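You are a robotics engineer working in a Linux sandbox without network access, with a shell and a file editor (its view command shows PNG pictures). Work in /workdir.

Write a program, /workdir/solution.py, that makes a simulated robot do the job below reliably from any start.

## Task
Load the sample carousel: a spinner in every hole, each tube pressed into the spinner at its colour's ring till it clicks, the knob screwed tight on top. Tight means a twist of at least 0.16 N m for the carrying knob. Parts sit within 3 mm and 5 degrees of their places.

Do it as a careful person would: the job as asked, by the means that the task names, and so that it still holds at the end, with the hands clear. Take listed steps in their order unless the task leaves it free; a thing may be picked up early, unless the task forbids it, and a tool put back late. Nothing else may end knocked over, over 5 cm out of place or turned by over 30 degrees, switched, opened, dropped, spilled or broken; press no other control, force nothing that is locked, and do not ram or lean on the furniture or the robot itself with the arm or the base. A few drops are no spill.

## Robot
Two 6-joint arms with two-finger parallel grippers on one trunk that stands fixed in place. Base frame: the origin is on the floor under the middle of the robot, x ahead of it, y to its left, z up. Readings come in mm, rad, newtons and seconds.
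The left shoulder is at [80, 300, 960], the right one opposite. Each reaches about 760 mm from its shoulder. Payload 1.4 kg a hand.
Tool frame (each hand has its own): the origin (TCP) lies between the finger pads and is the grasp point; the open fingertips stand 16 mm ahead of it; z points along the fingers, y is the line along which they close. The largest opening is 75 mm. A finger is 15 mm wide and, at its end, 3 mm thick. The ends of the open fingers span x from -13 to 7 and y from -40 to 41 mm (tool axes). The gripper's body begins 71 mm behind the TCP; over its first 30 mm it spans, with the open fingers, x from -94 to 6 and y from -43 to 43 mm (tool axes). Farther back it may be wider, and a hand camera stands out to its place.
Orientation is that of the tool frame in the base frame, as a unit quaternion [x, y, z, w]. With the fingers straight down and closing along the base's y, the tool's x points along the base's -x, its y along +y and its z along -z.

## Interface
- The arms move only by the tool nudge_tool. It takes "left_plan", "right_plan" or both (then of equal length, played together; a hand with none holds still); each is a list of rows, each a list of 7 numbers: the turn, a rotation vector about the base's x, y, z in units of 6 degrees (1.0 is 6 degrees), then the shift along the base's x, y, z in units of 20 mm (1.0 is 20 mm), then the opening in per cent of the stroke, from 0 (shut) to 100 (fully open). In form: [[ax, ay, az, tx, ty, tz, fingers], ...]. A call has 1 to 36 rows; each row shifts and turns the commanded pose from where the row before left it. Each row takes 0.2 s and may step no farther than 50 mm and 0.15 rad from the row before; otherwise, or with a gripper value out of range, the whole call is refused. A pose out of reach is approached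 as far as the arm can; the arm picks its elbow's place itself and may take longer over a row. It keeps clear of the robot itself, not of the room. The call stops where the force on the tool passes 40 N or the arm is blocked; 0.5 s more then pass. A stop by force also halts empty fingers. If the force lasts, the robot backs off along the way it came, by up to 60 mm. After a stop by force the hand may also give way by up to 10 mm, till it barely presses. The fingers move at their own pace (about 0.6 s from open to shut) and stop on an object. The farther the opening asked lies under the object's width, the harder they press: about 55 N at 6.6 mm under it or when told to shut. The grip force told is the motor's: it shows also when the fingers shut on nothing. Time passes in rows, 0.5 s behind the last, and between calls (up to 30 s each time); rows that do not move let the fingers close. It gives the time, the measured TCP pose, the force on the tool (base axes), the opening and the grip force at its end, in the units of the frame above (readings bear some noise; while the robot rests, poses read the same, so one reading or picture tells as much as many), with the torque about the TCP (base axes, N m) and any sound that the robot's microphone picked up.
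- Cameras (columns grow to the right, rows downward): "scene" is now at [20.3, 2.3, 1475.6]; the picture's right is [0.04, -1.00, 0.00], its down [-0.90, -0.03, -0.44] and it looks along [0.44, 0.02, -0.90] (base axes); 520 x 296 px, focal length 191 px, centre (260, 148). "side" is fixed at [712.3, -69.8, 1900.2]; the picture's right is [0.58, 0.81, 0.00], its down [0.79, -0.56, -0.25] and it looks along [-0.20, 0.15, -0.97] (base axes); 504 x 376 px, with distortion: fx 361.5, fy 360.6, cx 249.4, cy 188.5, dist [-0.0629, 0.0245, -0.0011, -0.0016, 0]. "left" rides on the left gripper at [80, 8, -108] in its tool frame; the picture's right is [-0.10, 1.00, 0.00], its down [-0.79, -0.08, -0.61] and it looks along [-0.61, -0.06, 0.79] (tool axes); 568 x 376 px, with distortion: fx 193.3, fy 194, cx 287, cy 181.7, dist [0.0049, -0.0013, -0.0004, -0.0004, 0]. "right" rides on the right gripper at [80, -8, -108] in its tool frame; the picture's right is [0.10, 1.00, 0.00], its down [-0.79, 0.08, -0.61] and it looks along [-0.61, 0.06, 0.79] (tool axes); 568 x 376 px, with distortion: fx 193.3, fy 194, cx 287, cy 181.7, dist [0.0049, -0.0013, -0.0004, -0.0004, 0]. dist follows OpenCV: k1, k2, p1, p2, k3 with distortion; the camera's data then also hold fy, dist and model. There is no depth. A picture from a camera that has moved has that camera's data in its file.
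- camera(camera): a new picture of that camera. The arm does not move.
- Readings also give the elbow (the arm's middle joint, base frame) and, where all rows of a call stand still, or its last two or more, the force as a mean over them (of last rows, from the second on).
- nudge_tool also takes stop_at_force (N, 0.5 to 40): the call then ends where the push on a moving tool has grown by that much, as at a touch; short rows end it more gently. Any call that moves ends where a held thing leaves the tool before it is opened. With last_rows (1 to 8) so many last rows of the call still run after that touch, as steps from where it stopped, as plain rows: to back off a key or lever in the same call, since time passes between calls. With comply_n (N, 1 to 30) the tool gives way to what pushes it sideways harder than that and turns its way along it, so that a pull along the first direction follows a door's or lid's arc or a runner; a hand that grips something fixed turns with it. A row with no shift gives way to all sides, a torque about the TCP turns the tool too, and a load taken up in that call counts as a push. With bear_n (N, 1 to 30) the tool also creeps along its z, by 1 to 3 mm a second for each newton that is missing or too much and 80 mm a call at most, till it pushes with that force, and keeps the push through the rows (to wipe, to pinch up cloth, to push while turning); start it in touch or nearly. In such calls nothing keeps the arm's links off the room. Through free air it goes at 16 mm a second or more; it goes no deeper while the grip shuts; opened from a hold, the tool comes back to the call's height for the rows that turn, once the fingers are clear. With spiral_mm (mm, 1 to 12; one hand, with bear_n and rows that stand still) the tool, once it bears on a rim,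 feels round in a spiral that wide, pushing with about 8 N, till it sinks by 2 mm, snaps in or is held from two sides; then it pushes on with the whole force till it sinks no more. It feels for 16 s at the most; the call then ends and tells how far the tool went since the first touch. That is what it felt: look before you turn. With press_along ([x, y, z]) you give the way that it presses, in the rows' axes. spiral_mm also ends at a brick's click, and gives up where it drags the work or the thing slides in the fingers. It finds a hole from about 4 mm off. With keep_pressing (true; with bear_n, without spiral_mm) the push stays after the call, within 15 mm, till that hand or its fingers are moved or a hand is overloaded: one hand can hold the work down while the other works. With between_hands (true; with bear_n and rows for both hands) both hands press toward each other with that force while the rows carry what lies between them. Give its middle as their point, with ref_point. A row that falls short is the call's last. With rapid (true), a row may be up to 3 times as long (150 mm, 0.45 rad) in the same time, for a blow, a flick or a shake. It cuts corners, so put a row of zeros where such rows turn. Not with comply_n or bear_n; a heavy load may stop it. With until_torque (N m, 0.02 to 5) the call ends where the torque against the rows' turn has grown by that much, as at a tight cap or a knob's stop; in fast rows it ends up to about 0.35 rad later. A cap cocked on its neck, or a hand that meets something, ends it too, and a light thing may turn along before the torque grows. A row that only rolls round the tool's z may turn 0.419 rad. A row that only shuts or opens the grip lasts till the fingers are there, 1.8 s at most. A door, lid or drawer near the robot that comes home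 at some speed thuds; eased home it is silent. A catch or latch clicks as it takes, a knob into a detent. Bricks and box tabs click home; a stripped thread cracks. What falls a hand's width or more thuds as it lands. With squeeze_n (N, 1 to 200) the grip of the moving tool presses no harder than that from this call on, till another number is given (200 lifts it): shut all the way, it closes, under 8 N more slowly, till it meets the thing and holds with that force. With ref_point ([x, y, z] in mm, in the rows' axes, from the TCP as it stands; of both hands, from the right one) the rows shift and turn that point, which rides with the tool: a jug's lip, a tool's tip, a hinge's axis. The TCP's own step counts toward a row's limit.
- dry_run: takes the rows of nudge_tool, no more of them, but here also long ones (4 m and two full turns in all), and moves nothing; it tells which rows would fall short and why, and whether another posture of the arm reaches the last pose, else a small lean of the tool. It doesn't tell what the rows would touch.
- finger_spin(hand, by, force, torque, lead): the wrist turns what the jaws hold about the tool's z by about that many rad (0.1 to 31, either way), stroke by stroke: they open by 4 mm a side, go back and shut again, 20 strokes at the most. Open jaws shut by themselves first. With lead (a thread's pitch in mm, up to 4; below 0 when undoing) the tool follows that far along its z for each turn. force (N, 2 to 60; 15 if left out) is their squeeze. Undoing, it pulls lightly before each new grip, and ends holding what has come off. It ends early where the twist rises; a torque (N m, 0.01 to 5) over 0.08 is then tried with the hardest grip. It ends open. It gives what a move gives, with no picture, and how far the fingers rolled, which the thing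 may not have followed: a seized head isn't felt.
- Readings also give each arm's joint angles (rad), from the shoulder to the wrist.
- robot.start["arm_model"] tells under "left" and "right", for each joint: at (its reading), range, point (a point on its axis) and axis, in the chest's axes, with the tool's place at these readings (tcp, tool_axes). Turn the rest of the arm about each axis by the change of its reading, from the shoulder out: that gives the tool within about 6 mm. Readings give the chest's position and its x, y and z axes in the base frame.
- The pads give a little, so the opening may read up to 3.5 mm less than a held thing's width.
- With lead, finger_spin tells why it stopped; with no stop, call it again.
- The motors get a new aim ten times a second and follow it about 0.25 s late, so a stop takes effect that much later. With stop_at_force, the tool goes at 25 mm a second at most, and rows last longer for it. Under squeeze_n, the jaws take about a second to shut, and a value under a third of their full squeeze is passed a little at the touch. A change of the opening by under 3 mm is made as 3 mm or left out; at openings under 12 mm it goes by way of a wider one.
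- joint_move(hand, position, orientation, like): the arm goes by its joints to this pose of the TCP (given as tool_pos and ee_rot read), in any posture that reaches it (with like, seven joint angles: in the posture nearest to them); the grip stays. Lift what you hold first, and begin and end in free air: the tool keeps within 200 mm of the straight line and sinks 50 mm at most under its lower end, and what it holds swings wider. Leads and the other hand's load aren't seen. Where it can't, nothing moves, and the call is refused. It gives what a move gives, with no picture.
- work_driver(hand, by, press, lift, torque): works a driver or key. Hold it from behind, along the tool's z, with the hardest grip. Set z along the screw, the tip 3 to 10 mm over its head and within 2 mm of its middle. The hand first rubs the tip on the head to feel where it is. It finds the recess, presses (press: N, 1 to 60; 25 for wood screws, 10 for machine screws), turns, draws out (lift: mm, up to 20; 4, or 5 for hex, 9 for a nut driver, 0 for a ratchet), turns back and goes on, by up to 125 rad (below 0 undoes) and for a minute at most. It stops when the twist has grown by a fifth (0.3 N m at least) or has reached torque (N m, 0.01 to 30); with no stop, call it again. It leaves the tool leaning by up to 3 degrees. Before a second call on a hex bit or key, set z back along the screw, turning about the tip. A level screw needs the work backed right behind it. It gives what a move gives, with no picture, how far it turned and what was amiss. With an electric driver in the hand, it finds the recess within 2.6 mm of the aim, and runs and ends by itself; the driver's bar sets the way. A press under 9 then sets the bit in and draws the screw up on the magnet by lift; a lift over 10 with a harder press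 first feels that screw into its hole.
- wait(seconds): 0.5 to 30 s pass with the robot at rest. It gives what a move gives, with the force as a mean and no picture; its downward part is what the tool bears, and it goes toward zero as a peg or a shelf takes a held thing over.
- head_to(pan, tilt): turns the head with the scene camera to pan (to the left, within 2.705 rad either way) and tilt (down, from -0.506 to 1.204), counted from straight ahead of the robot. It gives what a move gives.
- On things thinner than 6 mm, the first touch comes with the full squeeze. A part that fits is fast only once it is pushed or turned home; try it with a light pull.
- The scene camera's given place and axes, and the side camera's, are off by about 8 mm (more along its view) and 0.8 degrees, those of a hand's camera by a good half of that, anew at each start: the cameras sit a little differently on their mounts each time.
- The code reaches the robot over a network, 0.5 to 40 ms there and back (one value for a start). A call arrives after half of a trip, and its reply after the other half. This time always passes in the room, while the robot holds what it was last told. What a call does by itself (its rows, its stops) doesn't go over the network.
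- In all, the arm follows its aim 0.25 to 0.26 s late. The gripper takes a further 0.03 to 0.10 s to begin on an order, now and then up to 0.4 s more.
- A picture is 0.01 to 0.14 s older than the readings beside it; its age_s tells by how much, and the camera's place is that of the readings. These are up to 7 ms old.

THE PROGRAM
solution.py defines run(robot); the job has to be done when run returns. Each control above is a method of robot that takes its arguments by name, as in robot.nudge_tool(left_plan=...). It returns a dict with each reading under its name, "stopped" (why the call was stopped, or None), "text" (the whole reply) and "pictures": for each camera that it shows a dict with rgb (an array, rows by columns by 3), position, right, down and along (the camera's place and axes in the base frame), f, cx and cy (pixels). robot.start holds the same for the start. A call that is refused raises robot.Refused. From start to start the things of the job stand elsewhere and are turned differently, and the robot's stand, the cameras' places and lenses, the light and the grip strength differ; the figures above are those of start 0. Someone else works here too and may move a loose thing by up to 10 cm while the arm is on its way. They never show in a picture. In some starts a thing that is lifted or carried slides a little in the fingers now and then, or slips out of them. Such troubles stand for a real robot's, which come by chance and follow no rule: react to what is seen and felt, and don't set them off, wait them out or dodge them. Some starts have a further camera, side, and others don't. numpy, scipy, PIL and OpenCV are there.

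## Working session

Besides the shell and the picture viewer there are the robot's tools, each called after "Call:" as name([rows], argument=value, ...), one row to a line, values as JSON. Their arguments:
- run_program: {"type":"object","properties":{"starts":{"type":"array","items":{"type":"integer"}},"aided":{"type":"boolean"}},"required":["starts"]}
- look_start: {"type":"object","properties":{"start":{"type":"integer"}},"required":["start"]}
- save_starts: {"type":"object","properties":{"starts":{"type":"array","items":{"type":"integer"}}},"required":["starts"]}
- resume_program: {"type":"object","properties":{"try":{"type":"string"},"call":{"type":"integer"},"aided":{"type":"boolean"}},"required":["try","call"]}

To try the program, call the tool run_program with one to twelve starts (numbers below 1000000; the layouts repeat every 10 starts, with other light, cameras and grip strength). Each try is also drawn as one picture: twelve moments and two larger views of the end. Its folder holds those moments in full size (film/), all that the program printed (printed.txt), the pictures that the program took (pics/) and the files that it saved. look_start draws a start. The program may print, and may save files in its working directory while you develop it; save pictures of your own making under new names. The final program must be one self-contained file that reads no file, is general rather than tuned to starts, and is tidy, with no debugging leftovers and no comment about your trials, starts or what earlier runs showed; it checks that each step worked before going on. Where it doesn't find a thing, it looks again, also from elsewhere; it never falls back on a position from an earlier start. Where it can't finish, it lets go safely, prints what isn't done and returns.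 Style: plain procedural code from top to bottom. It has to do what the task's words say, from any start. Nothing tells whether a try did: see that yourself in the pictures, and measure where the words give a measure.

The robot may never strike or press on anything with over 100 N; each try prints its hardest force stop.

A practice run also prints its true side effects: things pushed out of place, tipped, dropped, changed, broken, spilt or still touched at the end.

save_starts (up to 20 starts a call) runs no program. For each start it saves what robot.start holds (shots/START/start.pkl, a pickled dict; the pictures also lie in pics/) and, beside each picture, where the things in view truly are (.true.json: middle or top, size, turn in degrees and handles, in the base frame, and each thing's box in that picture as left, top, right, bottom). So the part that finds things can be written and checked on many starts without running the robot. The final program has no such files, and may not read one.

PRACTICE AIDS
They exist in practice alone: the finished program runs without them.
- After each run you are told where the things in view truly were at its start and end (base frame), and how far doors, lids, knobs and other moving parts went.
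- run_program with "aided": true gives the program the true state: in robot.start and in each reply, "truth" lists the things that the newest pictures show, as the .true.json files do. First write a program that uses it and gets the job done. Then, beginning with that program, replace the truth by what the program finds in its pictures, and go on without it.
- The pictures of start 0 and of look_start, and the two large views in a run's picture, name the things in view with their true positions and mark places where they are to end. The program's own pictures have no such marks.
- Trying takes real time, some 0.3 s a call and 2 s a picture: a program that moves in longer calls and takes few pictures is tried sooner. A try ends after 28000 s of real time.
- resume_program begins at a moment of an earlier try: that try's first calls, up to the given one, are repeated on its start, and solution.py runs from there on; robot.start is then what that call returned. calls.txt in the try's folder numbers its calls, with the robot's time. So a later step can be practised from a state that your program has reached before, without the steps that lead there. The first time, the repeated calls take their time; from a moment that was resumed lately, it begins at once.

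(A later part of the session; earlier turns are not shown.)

```bash
cd /workdir && ls && wc -l src/*.py && cat build.py && cat src/p1_base.py
```

```text
__pycache__
an1.py
an2.py
an3.py
an4.py
ba0.py
ba1.pkl
ba1.py
build.py
counter.txt
dev.py
e1.py
e2.py
e3.py
e4.py
e5.py
e6.py
e7.py
e8.py
e9.py
ed.py
explore_lib.py
fitfinger.py
guard.pkl
kin.py
mock.py
mock2.py
pics
runs
shots
solution.py
src
src_bak1
src_bak2
src_bak3
src_bak4
src_bak5
start0
sub.py
t1.py
t10.py
t11.py
t12.py
t13.py
t14.py
t15.py
t16.py
t17.py
t18.py
t19.py
t2.py
t20.py
t21.py
t22.py
t23.py
t24.py
t25.py
t26.py
t27.py
t28.py
t29.py
t3.py
t30.py
t31.py
t32.py
t33.py
t34.py
t35.py
t36.py
t37.py
t38.py
t39.py
t4.py
t40.py
t41.py
t42.py
t43.py
t44.py
t45.py
t46.py
t47.py
t48.py
t5.py
t6.py
t7.py
t8.py
t9.py
tools.py
v
vis0.py
x1.py
x10.py
x11.py
x12.py
x2.py
x3.py
x4.py
x5.py
x6.py
x7.py
x8.py
x9.py
    55 src/devhooks.py
   233 src/p1_base.py
   188 src/p2_model.py
   394 src/p3_vision.py
   286 src/p4_motion.py
    83 src/p5_search.py
   346 src/p6_look.py
   436 src/p7_handle.py
   137 src/p8_knob.py
   155 src/p9_run.py
  2313 total
"""build.py final | build.py <devscript.py>"""
import sys,glob
src=''.join(open(f).read() for f in sorted(glob.glob('/workdir/src/p*.py')))
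if sys.argv[1]=='final':
    src=''.join(l for l in src.splitlines(True) if not l.rstrip().endswith('#DEV'))
else:
    src+=open('/workdir/src/devhooks.py').read()
    if sys.argv[1]!='dev': src+='\n\n'+open(sys.argv[1]).read()
src=src.replace('import cv2\n','import cv2\n',1)
compile(src,'solution.py','exec')
open('/workdir/solution.py','w').write(src);print(len(src.splitlines()),'lines')
"""Load the sample carousel: spinners, then tubes, then the carrying knob.

The parts' shapes are known; their places, the arms' reading errors and the hand cameras'
mounts are estimated together by fitting the shapes' edges to the pictures. Lengths are in
mm and angles in rad.
"""
from contextlib import suppress
from copy import copy
from types import SimpleNamespace

import cv2
import numpy as np
from scipy.optimize import linear_sum_assignment
from scipy.spatial import ConvexHull
from scipy.spatial.distance import cdist
from scipy.spatial.transform import Rotation

DEG = np.pi / 180
UP = np.array([0.0, 0.0, 1.0])
HANDS = ("left", "right")
JOINTS = [0, 1, 3, 4, 5, 6]
OPEN = 75.0

# ---------------------------------------------------------------- shapes

BENCH_Z = 740.0
PLATE_Z, POST_Z, STUD_Z = 136.0, 188.0, 198.0
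HOLE_CIRCLE = 72.0
SPINNER_LEN, STEM_LEN = 74.0, 52.0
TUBE_LEN, COLLAR_FOOT, COLLAR_TOP = 181.0, 142.0, 158.0
KNOB_LEN = 30.0
RACK_FLOOR = 6.0

BENCH, WALL, GRIPPER = (135, 160, 178), (175, 178, 172), (48, 48, 48)
PLATE, BLACK = (195, 200, 208), (12, 12, 14)
COLOURS = {"red": (170, 40, 38), "blue": (42, 75, 150), "yellow": (215, 180, 50),
           "green": (55, 120, 58), "white": (215, 215, 210), "purple": (100, 55, 135),
           "orange": (215, 110, 45), "black": (42, 42, 42)}
HOLES = [HOLE_CIRCLE * np.array([np.cos(k * np.pi / 4), -np.sin(k * np.pi / 4)]) for k in range(8)]
SLOTS = [np.array([x, y]) for y in (-26.5, 26.5) for x in (-75.0, -25.0, 25.0, 75.0)]


def cylinder(z0, z1, radius, side, top=None, at=(0, 0), trust=1.0):
    """An upright cylinder; trust is the weight of its edges in a fit."""
    return np.array([*at, z0, z1, radius, *side, *(top or side), trust], float)


CYLINDERS = {
    "carousel": [cylinder(0, 6, 100, (125, 135, 140), (140, 142, 140), trust=0),
                 cylinder(6, POST_Z, 26, BLACK, trust=0),
                 cylinder(POST_Z, STUD_Z, 4, (150, 150, 145), trust=0.5),
                 cylinder(PLATE_Z - 12, PLATE_Z, 104, (175, 180, 190), PLATE)]
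    + [cylinder(PLATE_Z, PLATE_Z + 0.02, 20, c, at=h) for c, h in zip(COLOURS.values(), HOLES)]
    + [cylinder(PLATE_Z, PLATE_Z + 0.04, 12, (160, 165, 170), at=h, trust=0) for h in HOLES],
    "spinner rack": [cylinder(45, 45.02, 9.5, (60, 42, 22), at=p, trust=0) for p in SLOTS],
    "tube rack": [cylinder(60, 60.02, 3.2, (120, 125, 122), at=p, trust=0) for p in SLOTS],
    "spinner": [cylinder(0, STEM_LEN, 8.5, (85, 115, 55)),
                cylinder(STEM_LEN - 0.5, 59, 12.1, (55, 65, 40)),
                cylinder(59, 69, 11.8, (30, 30, 32)),
                cylinder(69, SPINNER_LEN, 12.5, (135, 142, 128), (152, 158, 145)),
                cylinder(SPINNER_LEN, SPINNER_LEN + 0.02, 4, (95, 100, 92), trust=0.3)],
    "knob": [cylinder(0, 15, 11, (25, 25, 27)), cylinder(15, 28.3, 17.1, (28, 28, 30)),
             cylinder(28.3, KNOB_LEN, 16.3, (32, 32, 33))],
}
for name, colour in COLOURS.items():
    CYLINDERS[name + " tube"] = [cylinder(COLLAR_FOOT, COLLAR_TOP, 5.7, colour),
                                 cylinder(172, 178, 3.2, colour), cylinder(178, TUBE_LEN, 4, colour)]
GLASS_RADIUS = 2.5

# Lower end, upper end and radius of the cylinders that enclose each body.
CYLINDERS_FOR_CLEARANCE = {
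    "carousel": [(0, 7, 101), (0, POST_Z, 26), (POST_Z, STUD_Z, 4), (PLATE_Z - 12, PLATE_Z, 104)],
    "spinner": [(0, STEM_LEN, 8.7), (STEM_LEN, SPINNER_LEN, 12.5)],
    "knob": [(0, 15, 11), (15, KNOB_LEN, 18)],
    **{name + " tube": [(0, TUBE_LEN, 4), (COLLAR_FOOT, COLLAR_TOP, 6)] for name in COLOURS}}

# Half length, half width, height, side colour and top colour of each rack's block.
BLOCKS = {"spinner rack": (100, 50, 45, (98, 68, 36), (128, 90, 48)),
          "tube rack": (95, 46, 60, (160, 162, 157), (192, 195, 188))}

# A finger's corners: tool x, distance outside its pad, tool z.
FINGER = np.array([(x, t * side, z) for x, t, z in (
    (7, 2.7, 14.5), (-6, 2.7, 14.5), (7, 21, -46), (7, 23, -62), (-90, 21, -52), (-90, 23, -62))
    for side in (0, 1)], float)
# The edges of a finger that its hand's camera sees: two ends and the side that is open.
FINGER_OUTLINE = [((-5.6, -0.07, 14.24), (-41, 1.58, -26), (0, -1, 0)),
                  ((7, 2.71, 14.24), (7, 6.31, -6), (0, 1, 0)),
                  ((7, 6.88, -11), (7, 21.39, -46), (0, 1, 0)),
                  ((-5.6, -0.07, 14.24), (7, 0, 14.24), (0, 0, 1))]

# Balls (x, y, z, radius, in the tool frame) that fill a finger and the rest of the hand.
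FINGER_BALLS = np.array([
    (5, 1.5, 13.5, 2), (4.5, 2, 6, 2.5), (4, 3, -2, 3), (3.5, 3.5, -10, 3.5), (2, 5, -19, 5),
    (0, 7.5, -30, 7), (-2, 10, -42, 10), (-3, 11, -58, 12), (-4, 1.5, 13.5, 2), (-12, 2.5, 3, 3.5),
    (-23, 4, -10, 5), (-18, 6, -24, 6), (-37, 7, -26, 8), (-24, 10, -44, 11), (-54, 10, -42, 11),
    (-79, 11, -56, 13)])
BODY_BALLS = np.array(
    [(x, y, -78, 22) for x in (-15, -44, -72) for y in (-24, 24)]
    + [(x, y, -74, 14) for x in (-6, -81) for y in (-34, 0, 34)]
    + [(-44, 0, -110, 34), (-44, 0, -140, 36), (-44, 0, -170, 42)]
    + [(x, 0, -119, 7) for x in (0, 20, 40, 58)], float)
CAMERA_BALL = np.array([88.0, 8.0, -119.0, 21.0])
# Balls that fill an arm: the two of its nodes between which each lies, how far along, and its radius.
ARM_BALLS = np.array([(1, 0, 0.2, 42), (1, 0, 0.4, 42), (1, 3, 0, 48), (1, 3, 0.2, 42), (1, 3, 0.4, 36), (1, 3, 0.6, 36),
                      (1, 3, 0.8, 36), (1, 3, 1, 40), (2, 3, 0, 48), (2, 3, 0.25, 40), (2, 3, 0.5, 36), (4, 5, 0.65, 52)])
# The radius and colour of the arm from each node to the next.
ARM_LINKS = ((36, WALL), (45, GRIPPER), (32, WALL), (36, GRIPPER), (36, GRIPPER))


# ---------------------------------------------------------------- geometry

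def turn(vector):
    """The rotation matrices of rotation vectors."""
    vector = np.asarray(vector, float)
    return Rotation.from_rotvec(vector.reshape(-1, 3)).as_matrix().reshape(*vector.shape, 3)


def turn_between(a, b):
    """The rotation vectors, in the base frame, that take the axes a to the axes b."""
    return Rotation.from_matrix(b @ np.swapaxes(a, -1, -2)).as_rotvec()


def apply(matrix, vector):
    return (matrix @ np.asarray(vector, float)[..., None])[..., 0]


def nearest_rotation(matrix):
    u, _, v = np.linalg.svd(np.asarray(matrix, float))
    return u @ v


def length_of(vector):
    return np.linalg.norm(vector, axis=-1)


def unit(vector):
    return vector / (length_of(vector)[..., None] + 1e-12)


def wrap(angle):
    return (angle + np.pi) % (2 * np.pi) - np.pi


def bearing(vector):
    return np.arctan2(vector[..., 1], vector[..., 0])


def level(azimuth):
    return np.stack([np.cos(azimuth), np.sin(azimuth), np.zeros_like(azimuth)], -1)


def combinations(*values):
    return [grid.ravel() for grid in np.meshgrid(*values, indexing="ij")]


def tool_axes(azimuth, tilt, roll=0.0):
    """Fingers tilted from straight down toward azimuth; without roll they close along a level line."""
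    return (turn(np.multiply.outer(azimuth, UP)) @ turn(np.multiply.outer(tilt, [0, -1, 0]))
            @ np.diag([-1.0, 1.0, -1.0]) @ turn(np.multiply.outer(roll, UP)))


def spins(axes, point):
    """Twists (columns) of unit turns about axes (rows) through a point or points."""
    return np.hstack([axes, np.cross(point, axes)]).T


def shifts(axes):
    return np.hstack([np.zeros_like(axes), axes]).T


# ---------------------------------------------------------------- arms

UPPER_ARM, FOREARM, WRIST_LINK, STRAIGHT_ELBOW = 264.0, 252.25, 74.0, 0.2402
WRIST_CENTRE = np.array([-44.0, 0.0, -166.4])


def read_arm(start, hand):
    model = start["arm_model"][hand]
    chest = np.array(start["chest axes"], float).T
    origin = np.array(start["chest position"], float)
    low, high = np.array(model["range"], float)[JOINTS].T
    low[2] = STRAIGHT_ELBOW + 0.2
    return SimpleNamespace(
        home=np.array(model["at"], float)[JOINTS], low=low, high=high,
        points=np.array(model["point"], float)[JOINTS] @ chest.T + origin,
        axes=unit(np.array(model["axis"], float)[JOINTS] @ chest.T),
        tcp=chest @ model["tcp"] + origin,
        frame=nearest_rotation(chest @ np.array(model["tool_axes"], float).T))


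def forward(arm, q):
    """The TCP, the tool's axes, and each joint's axis and point at joint angles q."""
    steps = turn(arm.axes * (q - arm.home)[..., None])
    rot, shift = np.eye(3), np.zeros(3)
    axes, points = np.empty((*q.shape, 3)), np.empty((*q.shape, 3))
    for j in range(6):
        axes[..., j, :], points[..., j, :] = rot @ arm.axes[j], rot @ arm.points[j] + shift
        rot = rot @ steps[..., j, :, :]
        shift = points[..., j, :] - rot @ arm.points[j]
    return rot @ arm.tcp + shift, rot @ arm.frame, axes, points


def inverse(arm, tcp, rot):
    """The joint angles for tool poses; the elbow is straight where a pose is out of reach."""
    wrist = tcp + rot @ WRIST_CENTRE - arm.points[0]
    shoulder, side = arm.points[1] - arm.points[0], np.sign(arm.axes[0, 2])
    swing = bearing(wrist)
    local = turn(np.multiply.outer(-swing, UP)) @ rot
    x, z = local[..., 0], local[..., 2]
    pitch = np.arctan2(z[..., 0], z[..., 2]) % (2 * np.pi)
    plain = np.stack([np.cos(pitch), 0 * pitch, -np.sin(pitch)], -1)
    roll = np.arctan2((x * np.cross(z, plain)).sum(-1), (x * plain).sum(-1))
    out = length_of(wrist[..., :2]) - length_of(shoulder[:2]) - WRIST_LINK * np.sin(pitch)
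    rise = wrist[..., 2] - shoulder[2] - WRIST_LINK * np.cos(pitch)
    bend = np.arccos(np.clip((out ** 2 + rise ** 2 - UPPER_ARM ** 2 - FOREARM ** 2)
                             / (2 * UPPER_ARM * FOREARM), -1, 1))
    lean = np.arctan2(out, rise) - np.arctan2(FOREARM * np.sin(bend), UPPER_ARM + FOREARM * np.cos(bend))
    elbow = bend + STRAIGHT_ELBOW
    return np.stack([side * swing, lean, elbow, pitch - lean - elbow,
                     np.pi / 2 - side * np.arcsin(z[..., 1]), side * roll], -1)


def arm_nodes(tcp, rot, axes, points):
    """An arm's shoulder, elbow, the raised heel of its forearm, both wrist joints, and the top of the wrist's motor."""
    shoulder, elbow, wrist = np.moveaxis(points[..., 1:4, :], -2, 0)
    ahead, across, centre = unit(wrist - elbow), axes[..., 1, :], tcp + rot @ WRIST_CENTRE
    return np.stack([shoulder, elbow, elbow + 14 * ahead + 58 * np.cross(ahead, across), wrist, centre,
                     centre + 95 * np.cross(unit(centre - wrist), across)], -2)


def room_of(arm, q):
    """How far the joint that is nearest to an end of its range is from it."""
    return np.minimum(q - arm.low, arm.high - q).min(-1)
```

```bash
cd /workdir && cat src/p2_model.py src/p3_vision.py
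```

```text
# ---------------------------------------------------------------- the estimate

# One arm's unknowns, with their prior spread.
ARM_PRIOR = {"base": [4, 4, 4], "zero": np.array([1, 1, 1, 1.5, 1.5, 2.5]) * DEG,
             "sag": np.array([0.5, 0.5, 0.5]) * DEG, "play": np.full(6, 0.1 * DEG),
             "wander": np.array([0.07, 0.1, 0.1, 0.15, 0.15, 0.25]) * DEG,
             "tip": [2, 2, 2], "mount turn": np.full(3, 0.4 * DEG), "mount shift": [3, 3, 6],
             "zoom": [0.008]}
STANDS = ("carousel", "spinner rack", "tube rack")
SPINNERS = [f"spinner {k + 1}" for k in range(8)]
TUBES = [name + " tube" for name in COLOURS]
PARTS = SPINNERS + TUBES + ["knob"]
# How far a joint's command runs ahead of it while it moves down, and up, its range.
LAG = np.array([[-0.45, -1.75, -1.1, -1.4, -0.95, -0.95], [0.45, 1.25, 1.0, 1.2, 0.95, 0.95]]) * DEG
# How the shoulder's share of that grows with each 400 mm of reach beyond the first.
LAG_GROWTH = np.array([[0, -1.6, 0, 0, 0, 0], [0, 0.85, 0, 0, 0, 0]]) * DEG


def new_state(robot):
    start = robot.start
    s = SimpleNamespace(robot=robot, now=start, arms={}, index={}, found=set(), parts={}, walls=[],
                        heard=[], doubted=set(), tried=[], haunts={}, resisted=0,
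                        head=np.array(start["pictures"]["scene"]["position"], float))
    prior = {(hand, key): spread for hand in HANDS for key, spread in ARM_PRIOR.items()}
    prior["bench"] = [10]
    prior.update({name: [1, 1, 0.01] for name in STANDS})
    prior.update({name: [1, 1, 1, 0.01, 0.01] for name in PARTS})
    spreads = []
    for key, spread in prior.items():
        s.index[key] = np.arange(len(spread)) + len(spreads)
        spreads += list(spread)
    s.x, s.cov = np.zeros(len(spreads)), np.diag(np.square(spreads))
    s.x[s.index["bench"]] = BENCH_Z
    for hand in HANDS:
        arm = s.arms[hand] = read_arm(start, hand)
        arm.q = np.array(start[hand + "_joint angles"], float)[JOINTS]
        arm.aim, arm.calls, arm.way = arm.q.copy(), np.inf, np.zeros(6)
        arm.lag, arm.local_lag = LAG.copy(), np.zeros((2, 6))
        arm.opening = arm.order = min(start[hand + "_opening"], OPEN)
        tcp, rot = forward(arm, arm.q)[:2]
        picture = start["pictures"][hand]
        arm.half_view = np.array(picture["rgb"].shape[1::-1]) / 2 / picture["f"]
        arm.eye = rot.T @ (picture["position"] - tcp)
        arm.eye_axes = rot.T @ nearest_rotation([picture[k] for k in ("right", "down", "along")]).T
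    return s


def reset(s, key, values, spreads):
    """Forget what was known of some unknowns and give them a new mean and spread."""
    i = s.index[key]
    s.x[i] = values
    s.cov[i, :] = s.cov[:, i] = 0
    s.cov[i, i] = np.square(spreads)


def loosen(s, key, spreads):
    i = s.index[key]
    s.cov[i, i] += np.square(spreads)


def way_at(arm, q):
    """On which side of its backlash each joint lies (-1 to 1) once it has moved on to q."""
    return np.clip(arm.way + (q - arm.q) / (0.15 * DEG), -1, 1)


def take_readings(s, reply):
    """Keep a reply's readings; the error of a joint that has moved is less well known."""
    s.now = reply
    s.heard.append(str(reply.get("heard", "")))
    for hand, arm in s.arms.items():
        q = np.array(reply[hand + "_joint angles"], float)[JOINTS]
        step = q - arm.q
        arm.way, arm.q, arm.opening = way_at(arm, q), q, reply[hand + "_opening"]
        keep = np.exp(-np.abs(step) / (12 * DEG) - np.abs(step).max() / (40 * DEG) - 0.04 * (step != 0))
        i = s.index[hand, "wander"]
        s.x[i] *= keep
        s.cov[i, :] *= keep[:, None]
        s.cov[:, i] *= keep
        s.cov[i, i] += (1 - keep ** 2) * ARM_PRIOR["wander"] ** 2


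def true_tool(s, hand, q=None):
    """Where the tool truly is at joint readings q: TCP, axes, joint axes, joint points, levers.

    The levers say how far the hand's weight hangs out from the shoulder, elbow and wrist.
    """
    arm = s.arms[hand]
    q = arm.q if q is None else q
    x = lambda key: s.x[s.index[hand, key]]
    tcp, _, axes, points = forward(arm, q)
    lever = -np.cross(axes, tcp[..., None, :] - points)[..., 1:4, 2] / [400, 400, 200]
    true = q + x("zero") + x("wander") - x("play") * way_at(arm, q)
    true[..., 1:4] += x("sag") * lever
    tcp, rot, axes, points = forward(arm, true)
    return tcp + rot @ x("tip") + x("base"), rot, axes, points + x("base"), lever


def joints_for(s, hand, tcp, rot):
    """The joint readings at which the tool truly has these poses."""
    arm = s.arms[hand]
    q = inverse(arm, tcp, rot)
    for _ in range(3):
        read, read_axes = forward(arm, q)[:2]
        true, true_axes = true_tool(s, hand, q)[:2]
        q = inverse(arm, read + tcp - true, rot @ np.swapaxes(true_axes, -1, -2) @ read_axes)
    return q


def pose(s, name, known=None):
    """A body's origin, its axes, and its twist per unit of each unknown."""
    if known is not None and name in known:
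        return known[name]
    twist = np.zeros((6, len(s.x)))
    if name in HANDS:
        origin, rot, axes, points, lever = true_tool(s, name)
        joints = spins(axes, points)
        for key, columns in (("base", shifts(np.eye(3))), ("zero", joints), ("wander", joints),
                             ("play", -joints * s.arms[name].way), ("sag", joints[:, 1:4] * lever),
                             ("tip", shifts(rot.T))):
            twist[:, s.index[name, key]] = columns
    elif name == "bench":
        origin, rot = UP * s.x[s.index["bench"]], np.eye(3)
        twist[5, s.index["bench"]] = 1
    elif name in STANDS:
        x, y, yaw = s.x[s.index[name]]
        origin, rot = np.array([x, y, s.x[s.index["bench"][0]]]), turn(yaw * UP)
        twist[5, s.index["bench"]] = 1
        twist[:, s.index[name]] = np.hstack([shifts(np.eye(3)[:2]), spins(UP[None], origin)])
    else:
        part, x = s.parts[name], s.x[s.index[name]]
        origin, rot, twist = pose(s, part.on, known)
        seat = rot @ part.axes
        pivot = origin + rot @ part.at + seat @ x[:3]
        rot = turn(seat[:, :2] @ x[3:]) @ seat
        origin = pivot - part.pivot * rot[:, 2]
        twist = twist.copy()
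        twist[:, s.index[name]] = np.hstack([shifts(seat.T), spins(seat.T[:2], pivot)])
    if known is not None:
        known[name] = origin, rot, twist
    return origin, rot, twist


def seat_part(s, name, on, at, spreads, pivot=0.0, axes=np.eye(3), slot=None):
    """Say that a part rests on a body, with the point `pivot` up its axis at `at` there."""
    s.parts[name] = SimpleNamespace(on=on, at=np.array(at, float), axes=axes, pivot=pivot, slot=slot)
    reset(s, name, 0, spreads)


def point_on(s, name, height=0.0, at=(0, 0)):
    origin, rot, _ = pose(s, name)
    return origin + rot @ [*at, height]


def yaw_of(s, stand):
    return s.x[s.index[stand][2]]


def kind_of(name):
    return "spinner" if name in SPINNERS else name


def root_of(s, name):
    """The stand or hand that carries a body; a loose part is its own root."""
    while name in s.parts and s.parts[name].on != "bench":
        name = s.parts[name].on
    return name


def bodies(s):
    """The stands that have been found, and the parts whose places are known."""
    return s.found | {name for name in s.parts if root_of(s, name) in (*s.found, *HANDS, *s.parts)}


def carried_by(s, root):
    """A body, if it has been found, with all the parts that it carries."""
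    return [name for name in sorted(bodies(s)) if root_of(s, name) == root]


def other(hand):
    return HANDS[1 - HANDS.index(hand)]


def copy_of(s):
    """A copy of the state whose estimate can be changed freely."""
    return SimpleNamespace(**{**vars(s), "x": s.x.copy(), "cov": s.cov.copy(), "found": set(s.found),
                              "parts": dict(s.parts), "arms": {hand: copy(arm) for hand, arm in s.arms.items()}})


# ---------------------------------------------------------------- cameras

def lens_of(picture):
    return SimpleNamespace(
        at=np.array(picture["position"], float),
        axes=nearest_rotation([picture[k] for k in ("right", "down", "along")]).T,
        focal=np.array([picture["f"], picture.get("fy", picture["f"])], float),
        centre=np.array([picture["cx"], picture["cy"]], float),
        dist=np.array(picture.get("dist", np.zeros(5)), float),
        size=np.array(picture["rgb"].shape[1::-1]))


def hand_lens(s, hand, picture, known=None):
    """A hand's camera where it truly is, with its twist per unit of each unknown."""
    arm, lens = s.arms[hand], lens_of(picture)
    x = lambda key: s.x[s.index[hand, key]]
    tcp, rot, twist = pose(s, hand, known)
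    seat = rot @ arm.eye_axes
    lens.at = tcp + rot @ arm.eye + seat @ x("mount shift")
    lens.axes = seat @ turn(x("mount turn"))
    lens.focal *= 1 + x("zoom")
    lens.twist = twist.copy()
    lens.twist[:, s.index[hand, "mount shift"]] = shifts(seat.T)
    lens.twist[:, s.index[hand, "mount turn"]] = spins(seat.T, lens.at)
    return lens


def project(lens, points):
    c = (points - lens.at) @ lens.axes
    depth = np.maximum(c[..., 2], 1.0)
    x, y = c[..., 0] / depth, c[..., 1] / depth
    k1, k2, p1, p2 = lens.dist[:4]
    x, y = np.clip(x, -2.5, 2.5), np.clip(y, -2.5, 2.5)
    r = x * x + y * y
    grow = 1 + k1 * r + k2 * r * r
    bent = np.stack([x * grow + 2 * p1 * x * y + p2 * (r + 2 * x * x),
                     y * grow + p1 * (r + 2 * y * y) + 2 * p2 * x * y], -1)
    return np.where(c[..., 2:] > 1, bent * lens.focal + lens.centre, -999.0)


def in_picture(lens, pixels, margin=3):
    return ((pixels >= margin) & (pixels <= lens.size - 1 - margin)).all(-1)


def sample(image, pixels):
    """The image at a 2-D array of pixel positions."""
    return cv2.remap(image, pixels.astype(np.float32), None, cv2.INTER_LINEAR,
                     borderMode=cv2.BORDER_REPLICATE)


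# ---------------------------------------------------------------- drawing the estimate

def box_corners(low, high):
    return np.array([(x, y, z) for x in (low[0], high[0]) for y in (low[1], high[1])
                     for z in (low[2], high[2])], float)


def faces_of(corners):
    return np.unique(ConvexHull(corners).equations.round(4), axis=0)


FINGER_FACES = faces_of(FINGER) - [0, 0, 0, 1.0]
PALM_FACES = [faces_of(box_corners((-94, -45, -90), (7, 45, -55))),
              faces_of(box_corners((-76, -31, -250), (-12, 31, -90)))]


def moved_faces(faces, origin, rot):
    normals = faces[:, :3] @ rot.T
    return np.column_stack([normals, faces[:, 3] - normals @ origin])


def draw_scene(s, known, names=None, hands=HANDS):
    """Bodies (by default all that have been found) and arms as cylinders and convex solids in the base frame."""
    rows, owners, solids = [], [], []
    for name in sorted(bodies(s)) if names is None else names:
        origin, rot, _ = pose(s, name, known)
        shape = np.array(CYLINDERS[kind_of(name)])
        rows.append(np.column_stack([origin + shape[:, :3] @ rot.T, np.tile(rot[:, 2], (len(shape), 1)),
                                     shape[:, 3] - shape[:, 2], shape[:, 4:]]))
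        owners += [name] * len(shape)
        if name in BLOCKS:
            length, width, height, side, top = BLOCKS[name]
            faces = np.column_stack([np.vstack([np.eye(3), -np.eye(3)]),
                                     [-length, -width, -height, -length, -width, 0]])
            solids.append((moved_faces(faces, origin, rot), side, top))
    for hand in hands:
        origin, rot, _ = pose(s, hand, known)
        for sign in (1, -1):
            pad = origin + rot[:, 1] * sign * s.arms[hand].opening / 2
            solids.append((moved_faces(FINGER_FACES, pad, rot * [1, sign, 1]), GRIPPER, GRIPPER))
        solids += [(moved_faces(faces, origin, rot), GRIPPER, GRIPPER) for faces in PALM_FACES]
        nodes = arm_nodes(*true_tool(s, hand)[:4])
        for a, b, (radius, colour) in zip(nodes, nodes[1:], ARM_LINKS):
            rows.append([*a, *unit(b - a), length_of(b - a), radius, *colour, *colour, 0])
            owners.append(hand)
    rows = np.vstack(rows) if rows else np.zeros((0, 15))
    return SimpleNamespace(foot=rows[:, :3], axis=rows[:, 3:6], length=rows[:, 6], radius=rows[:, 7],
                           side=rows[:, 8:11], top=rows[:, 11:14], trust=rows[:, 14],
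                           owners=np.array(owners), solids=solids)


def cast(scene, eye, targets):
    """Distance to, and colour of, the first thing on each ray from the eye toward a target."""
    rays = unit(targets - eye)
    depth = np.full(len(rays), np.inf)
    colour = np.where(rays[:, 2:] < -0.2, BENCH, WALL).astype(float)
    with np.errstate(divide="ignore", invalid="ignore"):
        if len(scene.foot):
            middle = scene.foot + scene.axis * scene.length[:, None] / 2 - eye
            bound = (middle ** 2).sum(1) - scene.radius ** 2 - scene.length ** 2 / 4
            ray, k = np.nonzero(rays @ middle.T >= np.sqrt(np.maximum(bound, 0)) - 1e9 * (bound < 0))
            off = eye - scene.foot
            height = (off * scene.axis).sum(1)
            across = off - height[:, None] * scene.axis
            along = (rays[ray] * scene.axis[k]).sum(1)
            a, b = 1 - along ** 2, (rays[ray] * across[k]).sum(1)
            root = np.sqrt(b * b - a * ((across ** 2).sum(1) - scene.radius ** 2)[k])
            low, high = -height[k] / along, (scene.length - height)[k] / along
            wall, cap = (-b - root) / a, np.minimum(low, high)
            enter = np.maximum(wall, cap)
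            hit = np.nonzero((enter > 0) & (enter <= np.minimum((root - b) / a, np.maximum(low, high))))[0]
            hit = hit[np.argsort(-enter[hit])]
            depth[ray[hit]] = enter[hit]
            side = scene.side[k[hit]]
            end = np.where(along[hit, None] < 0, scene.top[k[hit]], 0.7 * side)
            colour[ray[hit]] = np.where((cap > wall)[hit, None], end, side)
        for faces, side, top in scene.solids:
            slope = rays @ faces[:, :3].T
            reach = -(faces[:, :3] @ eye + faces[:, 3]) / slope
            entries = np.where(slope < 0, reach, -np.inf)
            enter = entries.max(1)
            hit = (enter > 0) & (enter < np.where(slope > 0, reach, np.inf).min(1)) & (enter < depth)
            depth[hit] = enter[hit]
            colour[hit] = np.where(faces[entries[hit].argmax(1), 2:3] > 0.9, top, side)
    return depth, colour


def line_points(lens, a, b, spacing):
    count = int(np.linalg.norm(b - a) * lens.focal[0] / np.linalg.norm((a + b) / 2 - lens.at) / spacing)
    count = min(max(count, 2), 40)
    return a + (b - a) * ((np.arange(count) + 0.5) / count)[:, None], np.tile(unit(b - a), (count, 1))


def outline(s, scene, lens, names, known, spacing=2.5):
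    """Points on the bodies' visible edges, each with the colour step expected across it.

    Between a pale thing and the wall or a white tube, the light decides which side is the brighter.
    """
    pieces = []
    for k in np.nonzero(np.isin(scene.owners, names) & (scene.trust > 0))[0]:
        foot, axis, length, radius = scene.foot[k], scene.axis[k], scene.length[k], scene.radius[k]
        off = lens.at - foot
        toward = off - (off @ axis) * axis
        distance = np.linalg.norm(toward)
        toward, beside = toward / distance, np.cross(axis, toward / distance)
        count = int(np.clip(2 * np.pi * radius * lens.focal[0] / np.linalg.norm(off) / spacing, 8, 120))
        angle = (np.arange(count)[:, None] + 0.5) * 2 * np.pi / count
        ring = foot + radius * (np.cos(angle) * toward + np.sin(angle) * beside)
        tangents = np.cos(angle) * beside - np.sin(angle) * toward
        lines = [(ring + length * axis, tangents)]
        if length > 1:
            lines.append((ring, tangents))
            near = min(radius / distance, 1)
            for sign in (1, -1):
                a = foot + radius * (near * toward + sign * np.sqrt(1 - near ** 2) * beside)
                lines.append(line_points(lens, a, a + length * axis, spacing))
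        pieces += [(*line, scene.owners[k], scene.trust[k]) for line in lines]
    for name in set(names) & set(BLOCKS):
        origin, rot, _ = pose(s, name, known)
        length, width, height = BLOCKS[name][:3]
        corners = origin + box_corners((-length, -width, 0), (length, width, height)) @ rot.T
        pieces += [(*line_points(lens, corners[a], corners[b], 1.5 * spacing), name, 1.0)
                   for a, b in ((0, 1), (2, 3), (4, 5), (6, 7), (1, 3), (5, 7), (1, 5), (3, 7))]
    if not pieces:
        return None
    points, tangents = (np.vstack([piece[k] for piece in pieces]) for k in (0, 1))
    owners, trust = (np.concatenate([[piece[k]] * len(piece[0]) for piece in pieces]) for k in (2, 3))
    keep = in_picture(lens, project(lens, points))
    points, tangents, owners, trust = points[keep], tangents[keep], owners[keep], trust[keep]
    distance = np.linalg.norm(points - lens.at, axis=1)
    across = unit(np.cross(points - lens.at, tangents))
    pixel = across * (distance / lens.focal[0])[:, None]
    steps = np.array([-1.2, -0.1, 0, 0.1, 1.2])[:, None, None]
    depth, colour = cast(scene, lens.at, (points + steps * pixel).reshape(-1, 3))
    depth, colour = depth.reshape(5, -1), colour.reshape(5, -1, 3)
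    contrast = colour[3] - colour[1]
    size = np.linalg.norm(contrast, axis=1)
    veiled = ((colour == GRIPPER).all(2) & (depth < distance)).any(0)
    sides = colour[[1, 3]]
    either = (sides > 115).all((0, 2)) & ((sides == WALL).all(2).any(0) | (owners == "white tube"))
    keep = ((depth[2] > distance - 0.7) & ~veiled & (size > np.where(either, 1, 25))
            & (((colour[4] - colour[0]) * contrast).sum(1) > 0.5 * size ** 2))
    contrast[either] = 25
    return SimpleNamespace(points=points[keep], across=across[keep], tangents=tangents[keep], either=either[keep],
                           contrast=contrast[keep], owners=owners[keep], trust=trust[keep])


def finger_outline(s, hand, lens, known):
    origin, rot, _ = pose(s, hand, known)
    points, tangents, across = [], [], []
    for sign in (1, -1):
        frame = rot * [1, sign, 1]
        pad = origin + frame[:, 1] * s.arms[hand].opening / 2
        for a, b, out in FINGER_OUTLINE:
            p, t = line_points(lens, pad + frame @ a, pad + frame @ b, 2.0)
            side = unit(np.cross(p - lens.at, t))
            points.append(p)
            tangents.append(t)
            across.append(side * np.sign(side @ frame @ out)[:, None])
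    points = np.vstack(points)
    return SimpleNamespace(points=points, across=np.vstack(across), tangents=np.vstack(tangents),
                           contrast=np.full(points.shape, 55.0), owners=np.array([hand] * len(points)),
                           trust=np.ones(len(points)), either=np.zeros(len(points), bool))


def joined(*groups):
    groups = [vars(g) for g in groups if g is not None and len(g.points)]
    if groups:
        return SimpleNamespace(**{key: np.concatenate([g[key] for g in groups]) for key in groups[0]})


# ---------------------------------------------------------------- fitting edges

def linearise(lens, edges):
    """Add each edge point's pixel, its normal there, and its shift per unit twist and zoom."""
    p = edges.points
    edges.pixels = project(lens, p)
    slope = np.stack([project(lens, p + 0.01 * e) - edges.pixels for e in np.eye(3)], -1) / 0.01
    along = unit(np.einsum("nij,nj->ni", slope, edges.tangents))
    normal = np.column_stack([-along[:, 1], along[:, 0]])
    edges.normals = normal * np.sign(np.einsum("ni,nij,nj->n", normal, slope, edges.across))[:, None]
    pull = np.einsum("ni,nij->nj", edges.normals, slope)
    edges.rows = np.column_stack([np.cross(p, pull), pull,
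                                  ((edges.pixels - lens.centre) * edges.normals).sum(1)])


def best_shift(image, edges, chosen, reach):
    """The shift of the picture, within reach pixels, that lays the chosen edges on it best."""
    chosen = chosen[::max(1, len(chosen) // 150)]
    stride = 1 if reach < 8 else 1.5
    steps = np.arange(-reach, reach + 0.1, stride)
    grid = np.stack(np.meshgrid(steps, steps), -1).reshape(-1, 2)
    at, normals = edges.pixels[chosen] + grid[:, None], edges.normals[chosen]
    contrast = edges.contrast[chosen]
    step = ((sample(image, at + 1.2 * normals) - sample(image, at - 1.2 * normals)) * contrast).sum(2)
    step = np.where(edges.either[chosen], np.abs(step), step)
    score = np.clip(step / (contrast ** 2).sum(1), -0.2, 0.5).mean(1)
    return grid[np.argmax(score * (1 - 0.15 * (grid ** 2).sum(1) / reach ** 2))]


def find_edges(image, edges, guess, reach):
    """How far along its normal each edge truly lies, and how clearly it shows (0 to 1)."""
    steps = np.arange(-reach - 0.75, reach + 0.76, 0.5)
    at = edges.pixels[:, None] + (guess[:, None] + steps)[..., None] * edges.normals[:, None]
    profile = np.einsum("nkc,nc->nk", sample(image, at), unit(edges.contrast))
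    slope, steps = (profile[:, 3:] - profile[:, :-3]) / 1.5, steps[:-3] + 0.75
    slope[edges.either] = np.abs(slope[edges.either])
    best = np.argmax(slope * (1 - 0.4 * (steps / reach) ** 2), 1)
    row, k = np.arange(len(best)), np.clip(best, 1, len(steps) - 2)
    before, peak, after = slope[row, k - 1], slope[row, k], slope[row, k + 1]
    fine = np.clip((before - after) / np.minimum(before - 2 * peak + after, -1e-6), -2, 2) / 4
    clear = (k == best) & (peak > 3) & (peak > 0.06 * np.linalg.norm(edges.contrast, axis=1))
    return guess + steps[k] + fine, clear * np.minimum(peak / 20, 1)


EDGE_NOISE = 1.0


def body_maps(s, hand, lens, names, known):
    """For each body, its twist against the camera, and the zoom, per unit of each unknown."""
    zoom = np.zeros(len(s.x))
    zoom[s.index[hand, "zoom"]] = 1
    return {name: np.vstack([pose(s, name, known)[2] - lens.twist, zoom]) for name in names}


def solve_edges(s, mean, firmness, maps, edges, offsets, weights, scales):
    """Move the estimate so that the edges meet their measured offsets, ignoring strays."""
    groups = {name: np.nonzero(edges.owners == name)[0] for name in maps}
    rest, step = offsets - edges.guess, np.zeros(len(s.x))
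    for scale in scales:
        weight = weights / (1 + (rest / scale) ** 2) ** 2 / EDGE_NOISE ** 2
        information, pull = firmness.copy(), firmness @ (mean - s.x)
        for name, i in groups.items():
            weighted = edges.rows[i].T * weight[i]
            information += maps[name].T @ (weighted @ edges.rows[i]) @ maps[name]
            pull += maps[name].T @ (weighted @ offsets[i])
        step = np.linalg.solve(information, pull)
        for name, i in groups.items():
            rest[i] = offsets[i] - edges.rows[i] @ (maps[name] @ step)
    s.x = s.x + step
    return information, rest


def fit_picture(s, hand, picture, names, reaches=(3, 3, 2, 1.5), offset=0):
    """Refine the estimate by one hand picture, from an offset on, seeking edges within each reach in turn.

    Returns, for each body, the share of its expected edges that were found, and their number.
    """
    image = cv2.GaussianBlur(picture["rgb"].astype(np.float32), (0, 0), 0.6)
    mean, firmness = s.x.copy(), np.linalg.inv(s.cov)
    information, cov, result, s.x = firmness, s.cov, {}, s.x + offset
    for stage, reach in enumerate(reaches):
        known = {}
        lens = hand_lens(s, hand, picture, known)
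        edges = joined(outline(s, draw_scene(s, known), lens, names, known),
                       finger_outline(s, hand, lens, known) if hand in names else None)
        if edges is None:
            break
        linearise(lens, edges)
        maps = body_maps(s, hand, lens, sorted(set(edges.owners)), known)
        edges.guess = np.zeros(len(edges.points))
        if stage < 2:
            doubt = np.zeros(len(edges.points))
            for name, m in maps.items():
                rows = edges.rows[edges.owners == name]
                doubt[edges.owners == name] = np.sqrt(((rows @ (m @ cov @ m.T)) * rows).sum(1))
            groups = {name: root_of(s, name) if stage == 0 else name for name in maps}
            groups = np.array([groups[name] for name in edges.owners])
            for group in set(groups):
                i = np.nonzero(groups == group)[0]
                wide = min(3.5 * np.percentile(doubt[i], 80), 24)
                if wide > 2.5 and len(i) >= 12:
                    edges.guess[i] = edges.normals[i] @ best_shift(image, edges, i, np.ceil(wide))
        offsets, clear = find_edges(image, edges, edges.guess, reach)
        information, rest = solve_edges(s, mean, firmness, maps, edges, offsets, clear * edges.trust,
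                                        reach * np.array([1, 0.6, 0.45]))
        cov = np.linalg.inv(information)
        matched = (clear > 0) & (np.abs(rest) < 0.8)
        expected = {name: matched[(edges.owners == name) & (matched | ~edges.either)] for name in maps}
        result = {name: (found.mean(), len(found)) for name, found in expected.items() if len(found)}
    s.cov = (cov + cov.T) / 2
    s.shown = (edges, rest, matched) if result else None  #DEV
    return result


def band_evidence(strip, step):
    """How much each place in a strip looks like the middle of a band as wide as the glass (0 to 1)."""
    channels = np.stack([strip.mean(2) / 2.5, (strip[..., 1] + strip[..., 2]) / 2 - strip[..., 0]], -1)
    middle, beside = (cv2.blur(channels, (int(width / step) | 1, 5)) for width in (2 * GLASS_RADIUS, 3))
    left, right = (middle - np.roll(beside, sign * round((GLASS_RADIUS + 1.5) / step), 1) for sign in (1, -1))
    above, below = np.maximum(np.minimum(left, right), 0), np.maximum(np.minimum(-left, -right), 0)
    clutter = cv2.dilate(np.maximum(length_of(left), length_of(right)), np.ones((1, int(6 / step) | 1)))
    teal = above[..., 1]
    return np.hypot(above[..., 0] + below[..., 0], teal) / (clutter + 1.5) * np.minimum(0.6 + teal / 6, 1)


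def fit_glass(s, hand, picture, name):
    """Refine the estimate by a tube's glass, a faint teal band; tells how many mm of it were seen.

    Too short a stretch is not used, as it may be a shadow or an edge behind the tube.
    """
    known, step, reach = {}, 0.25, 20
    lens = hand_lens(s, hand, picture, known)
    origin, rot, _ = pose(s, name, known)
    points = origin + np.outer(np.arange(136) + 2, rot[:, 2])
    across = unit(np.cross(points - lens.at, rot[:, 2]))
    offsets = np.arange(-reach - 8, reach + 8.1, step)
    pixels = project(lens, points[:, None] + offsets[:, None] * across[:, None])
    visible = (in_picture(lens, pixels[:, len(offsets) // 2], 6)
               & (cast(draw_scene(s, known), lens.at, points)[0] > length_of(points - lens.at) - 4))
    if visible.sum() < 25:
        return 0
    evidence = band_evidence(sample(picture["rgb"].astype(np.float32), pixels), step) * visible[:, None]
    edges = SimpleNamespace(points=points[4::8], across=across[4::8], tangents=np.tile(rot[:, 2], (17, 1)),
                            owners=np.array([name] * 17), guess=np.zeros(17))
    linearise(lens, edges)
    scale = (np.diff(pixels[4::8], axis=1)[:, len(offsets) // 2] * edges.normals).sum(1) / step
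    maps = body_maps(s, hand, lens, [name], known)
    ends = np.nonzero(visible[4::8])[0][[0, -1]]
    moves = edges.rows[ends] @ maps[name] / scale[ends, None]
    lines = np.column_stack(combinations(*[np.arange(-reach, reach + 0.1, 0.5)] * 2))
    surprise = (lines @ np.linalg.inv(moves @ s.cov @ moves.T + 0.1 * np.eye(2)) * lines).sum(1)
    share = np.clip((np.arange(17) - ends[0]) / (ends[1] - ends[0]), 0, 1)
    columns = np.round((lines[:, :1] + np.diff(lines) * share - offsets[0]) / step).astype(int)
    evidence = evidence.reshape(17, 8, -1).mean(1)
    best = columns[np.argmax(evidence[np.arange(17), columns].sum(1) - 0.5 * np.log1p(surprise / 2))]
    window = best[:, None] + np.arange(-5, 6)
    near = evidence[np.arange(17)[:, None], window]
    weights = np.maximum(near - 0.6 * near.max(1, keepdims=True), 0) + 1e-9
    found = (weights * offsets[window]).sum(1) / weights.sum(1) * scale
    clear = near.max(1) * (near.max(1) > 0.12)
    edges.guess = offsets[best] * scale
    before = s.x
    information, rest = solve_edges(s, before, np.linalg.inv(s.cov), maps, edges, found, 16 * clear,
                                    [1.5, 0.8, 0.6, 0.6])
    seen = 8 * int(((clear > 0) & (np.abs(rest) < 0.6)).sum())
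    s.glass = evidence, offsets, found / scale, clear, rest  #DEV
    if clear.sum() < 1.2 or seen < 48:
        s.x = before
        return 0
    s.cov = np.linalg.inv(information)
    return seen
```

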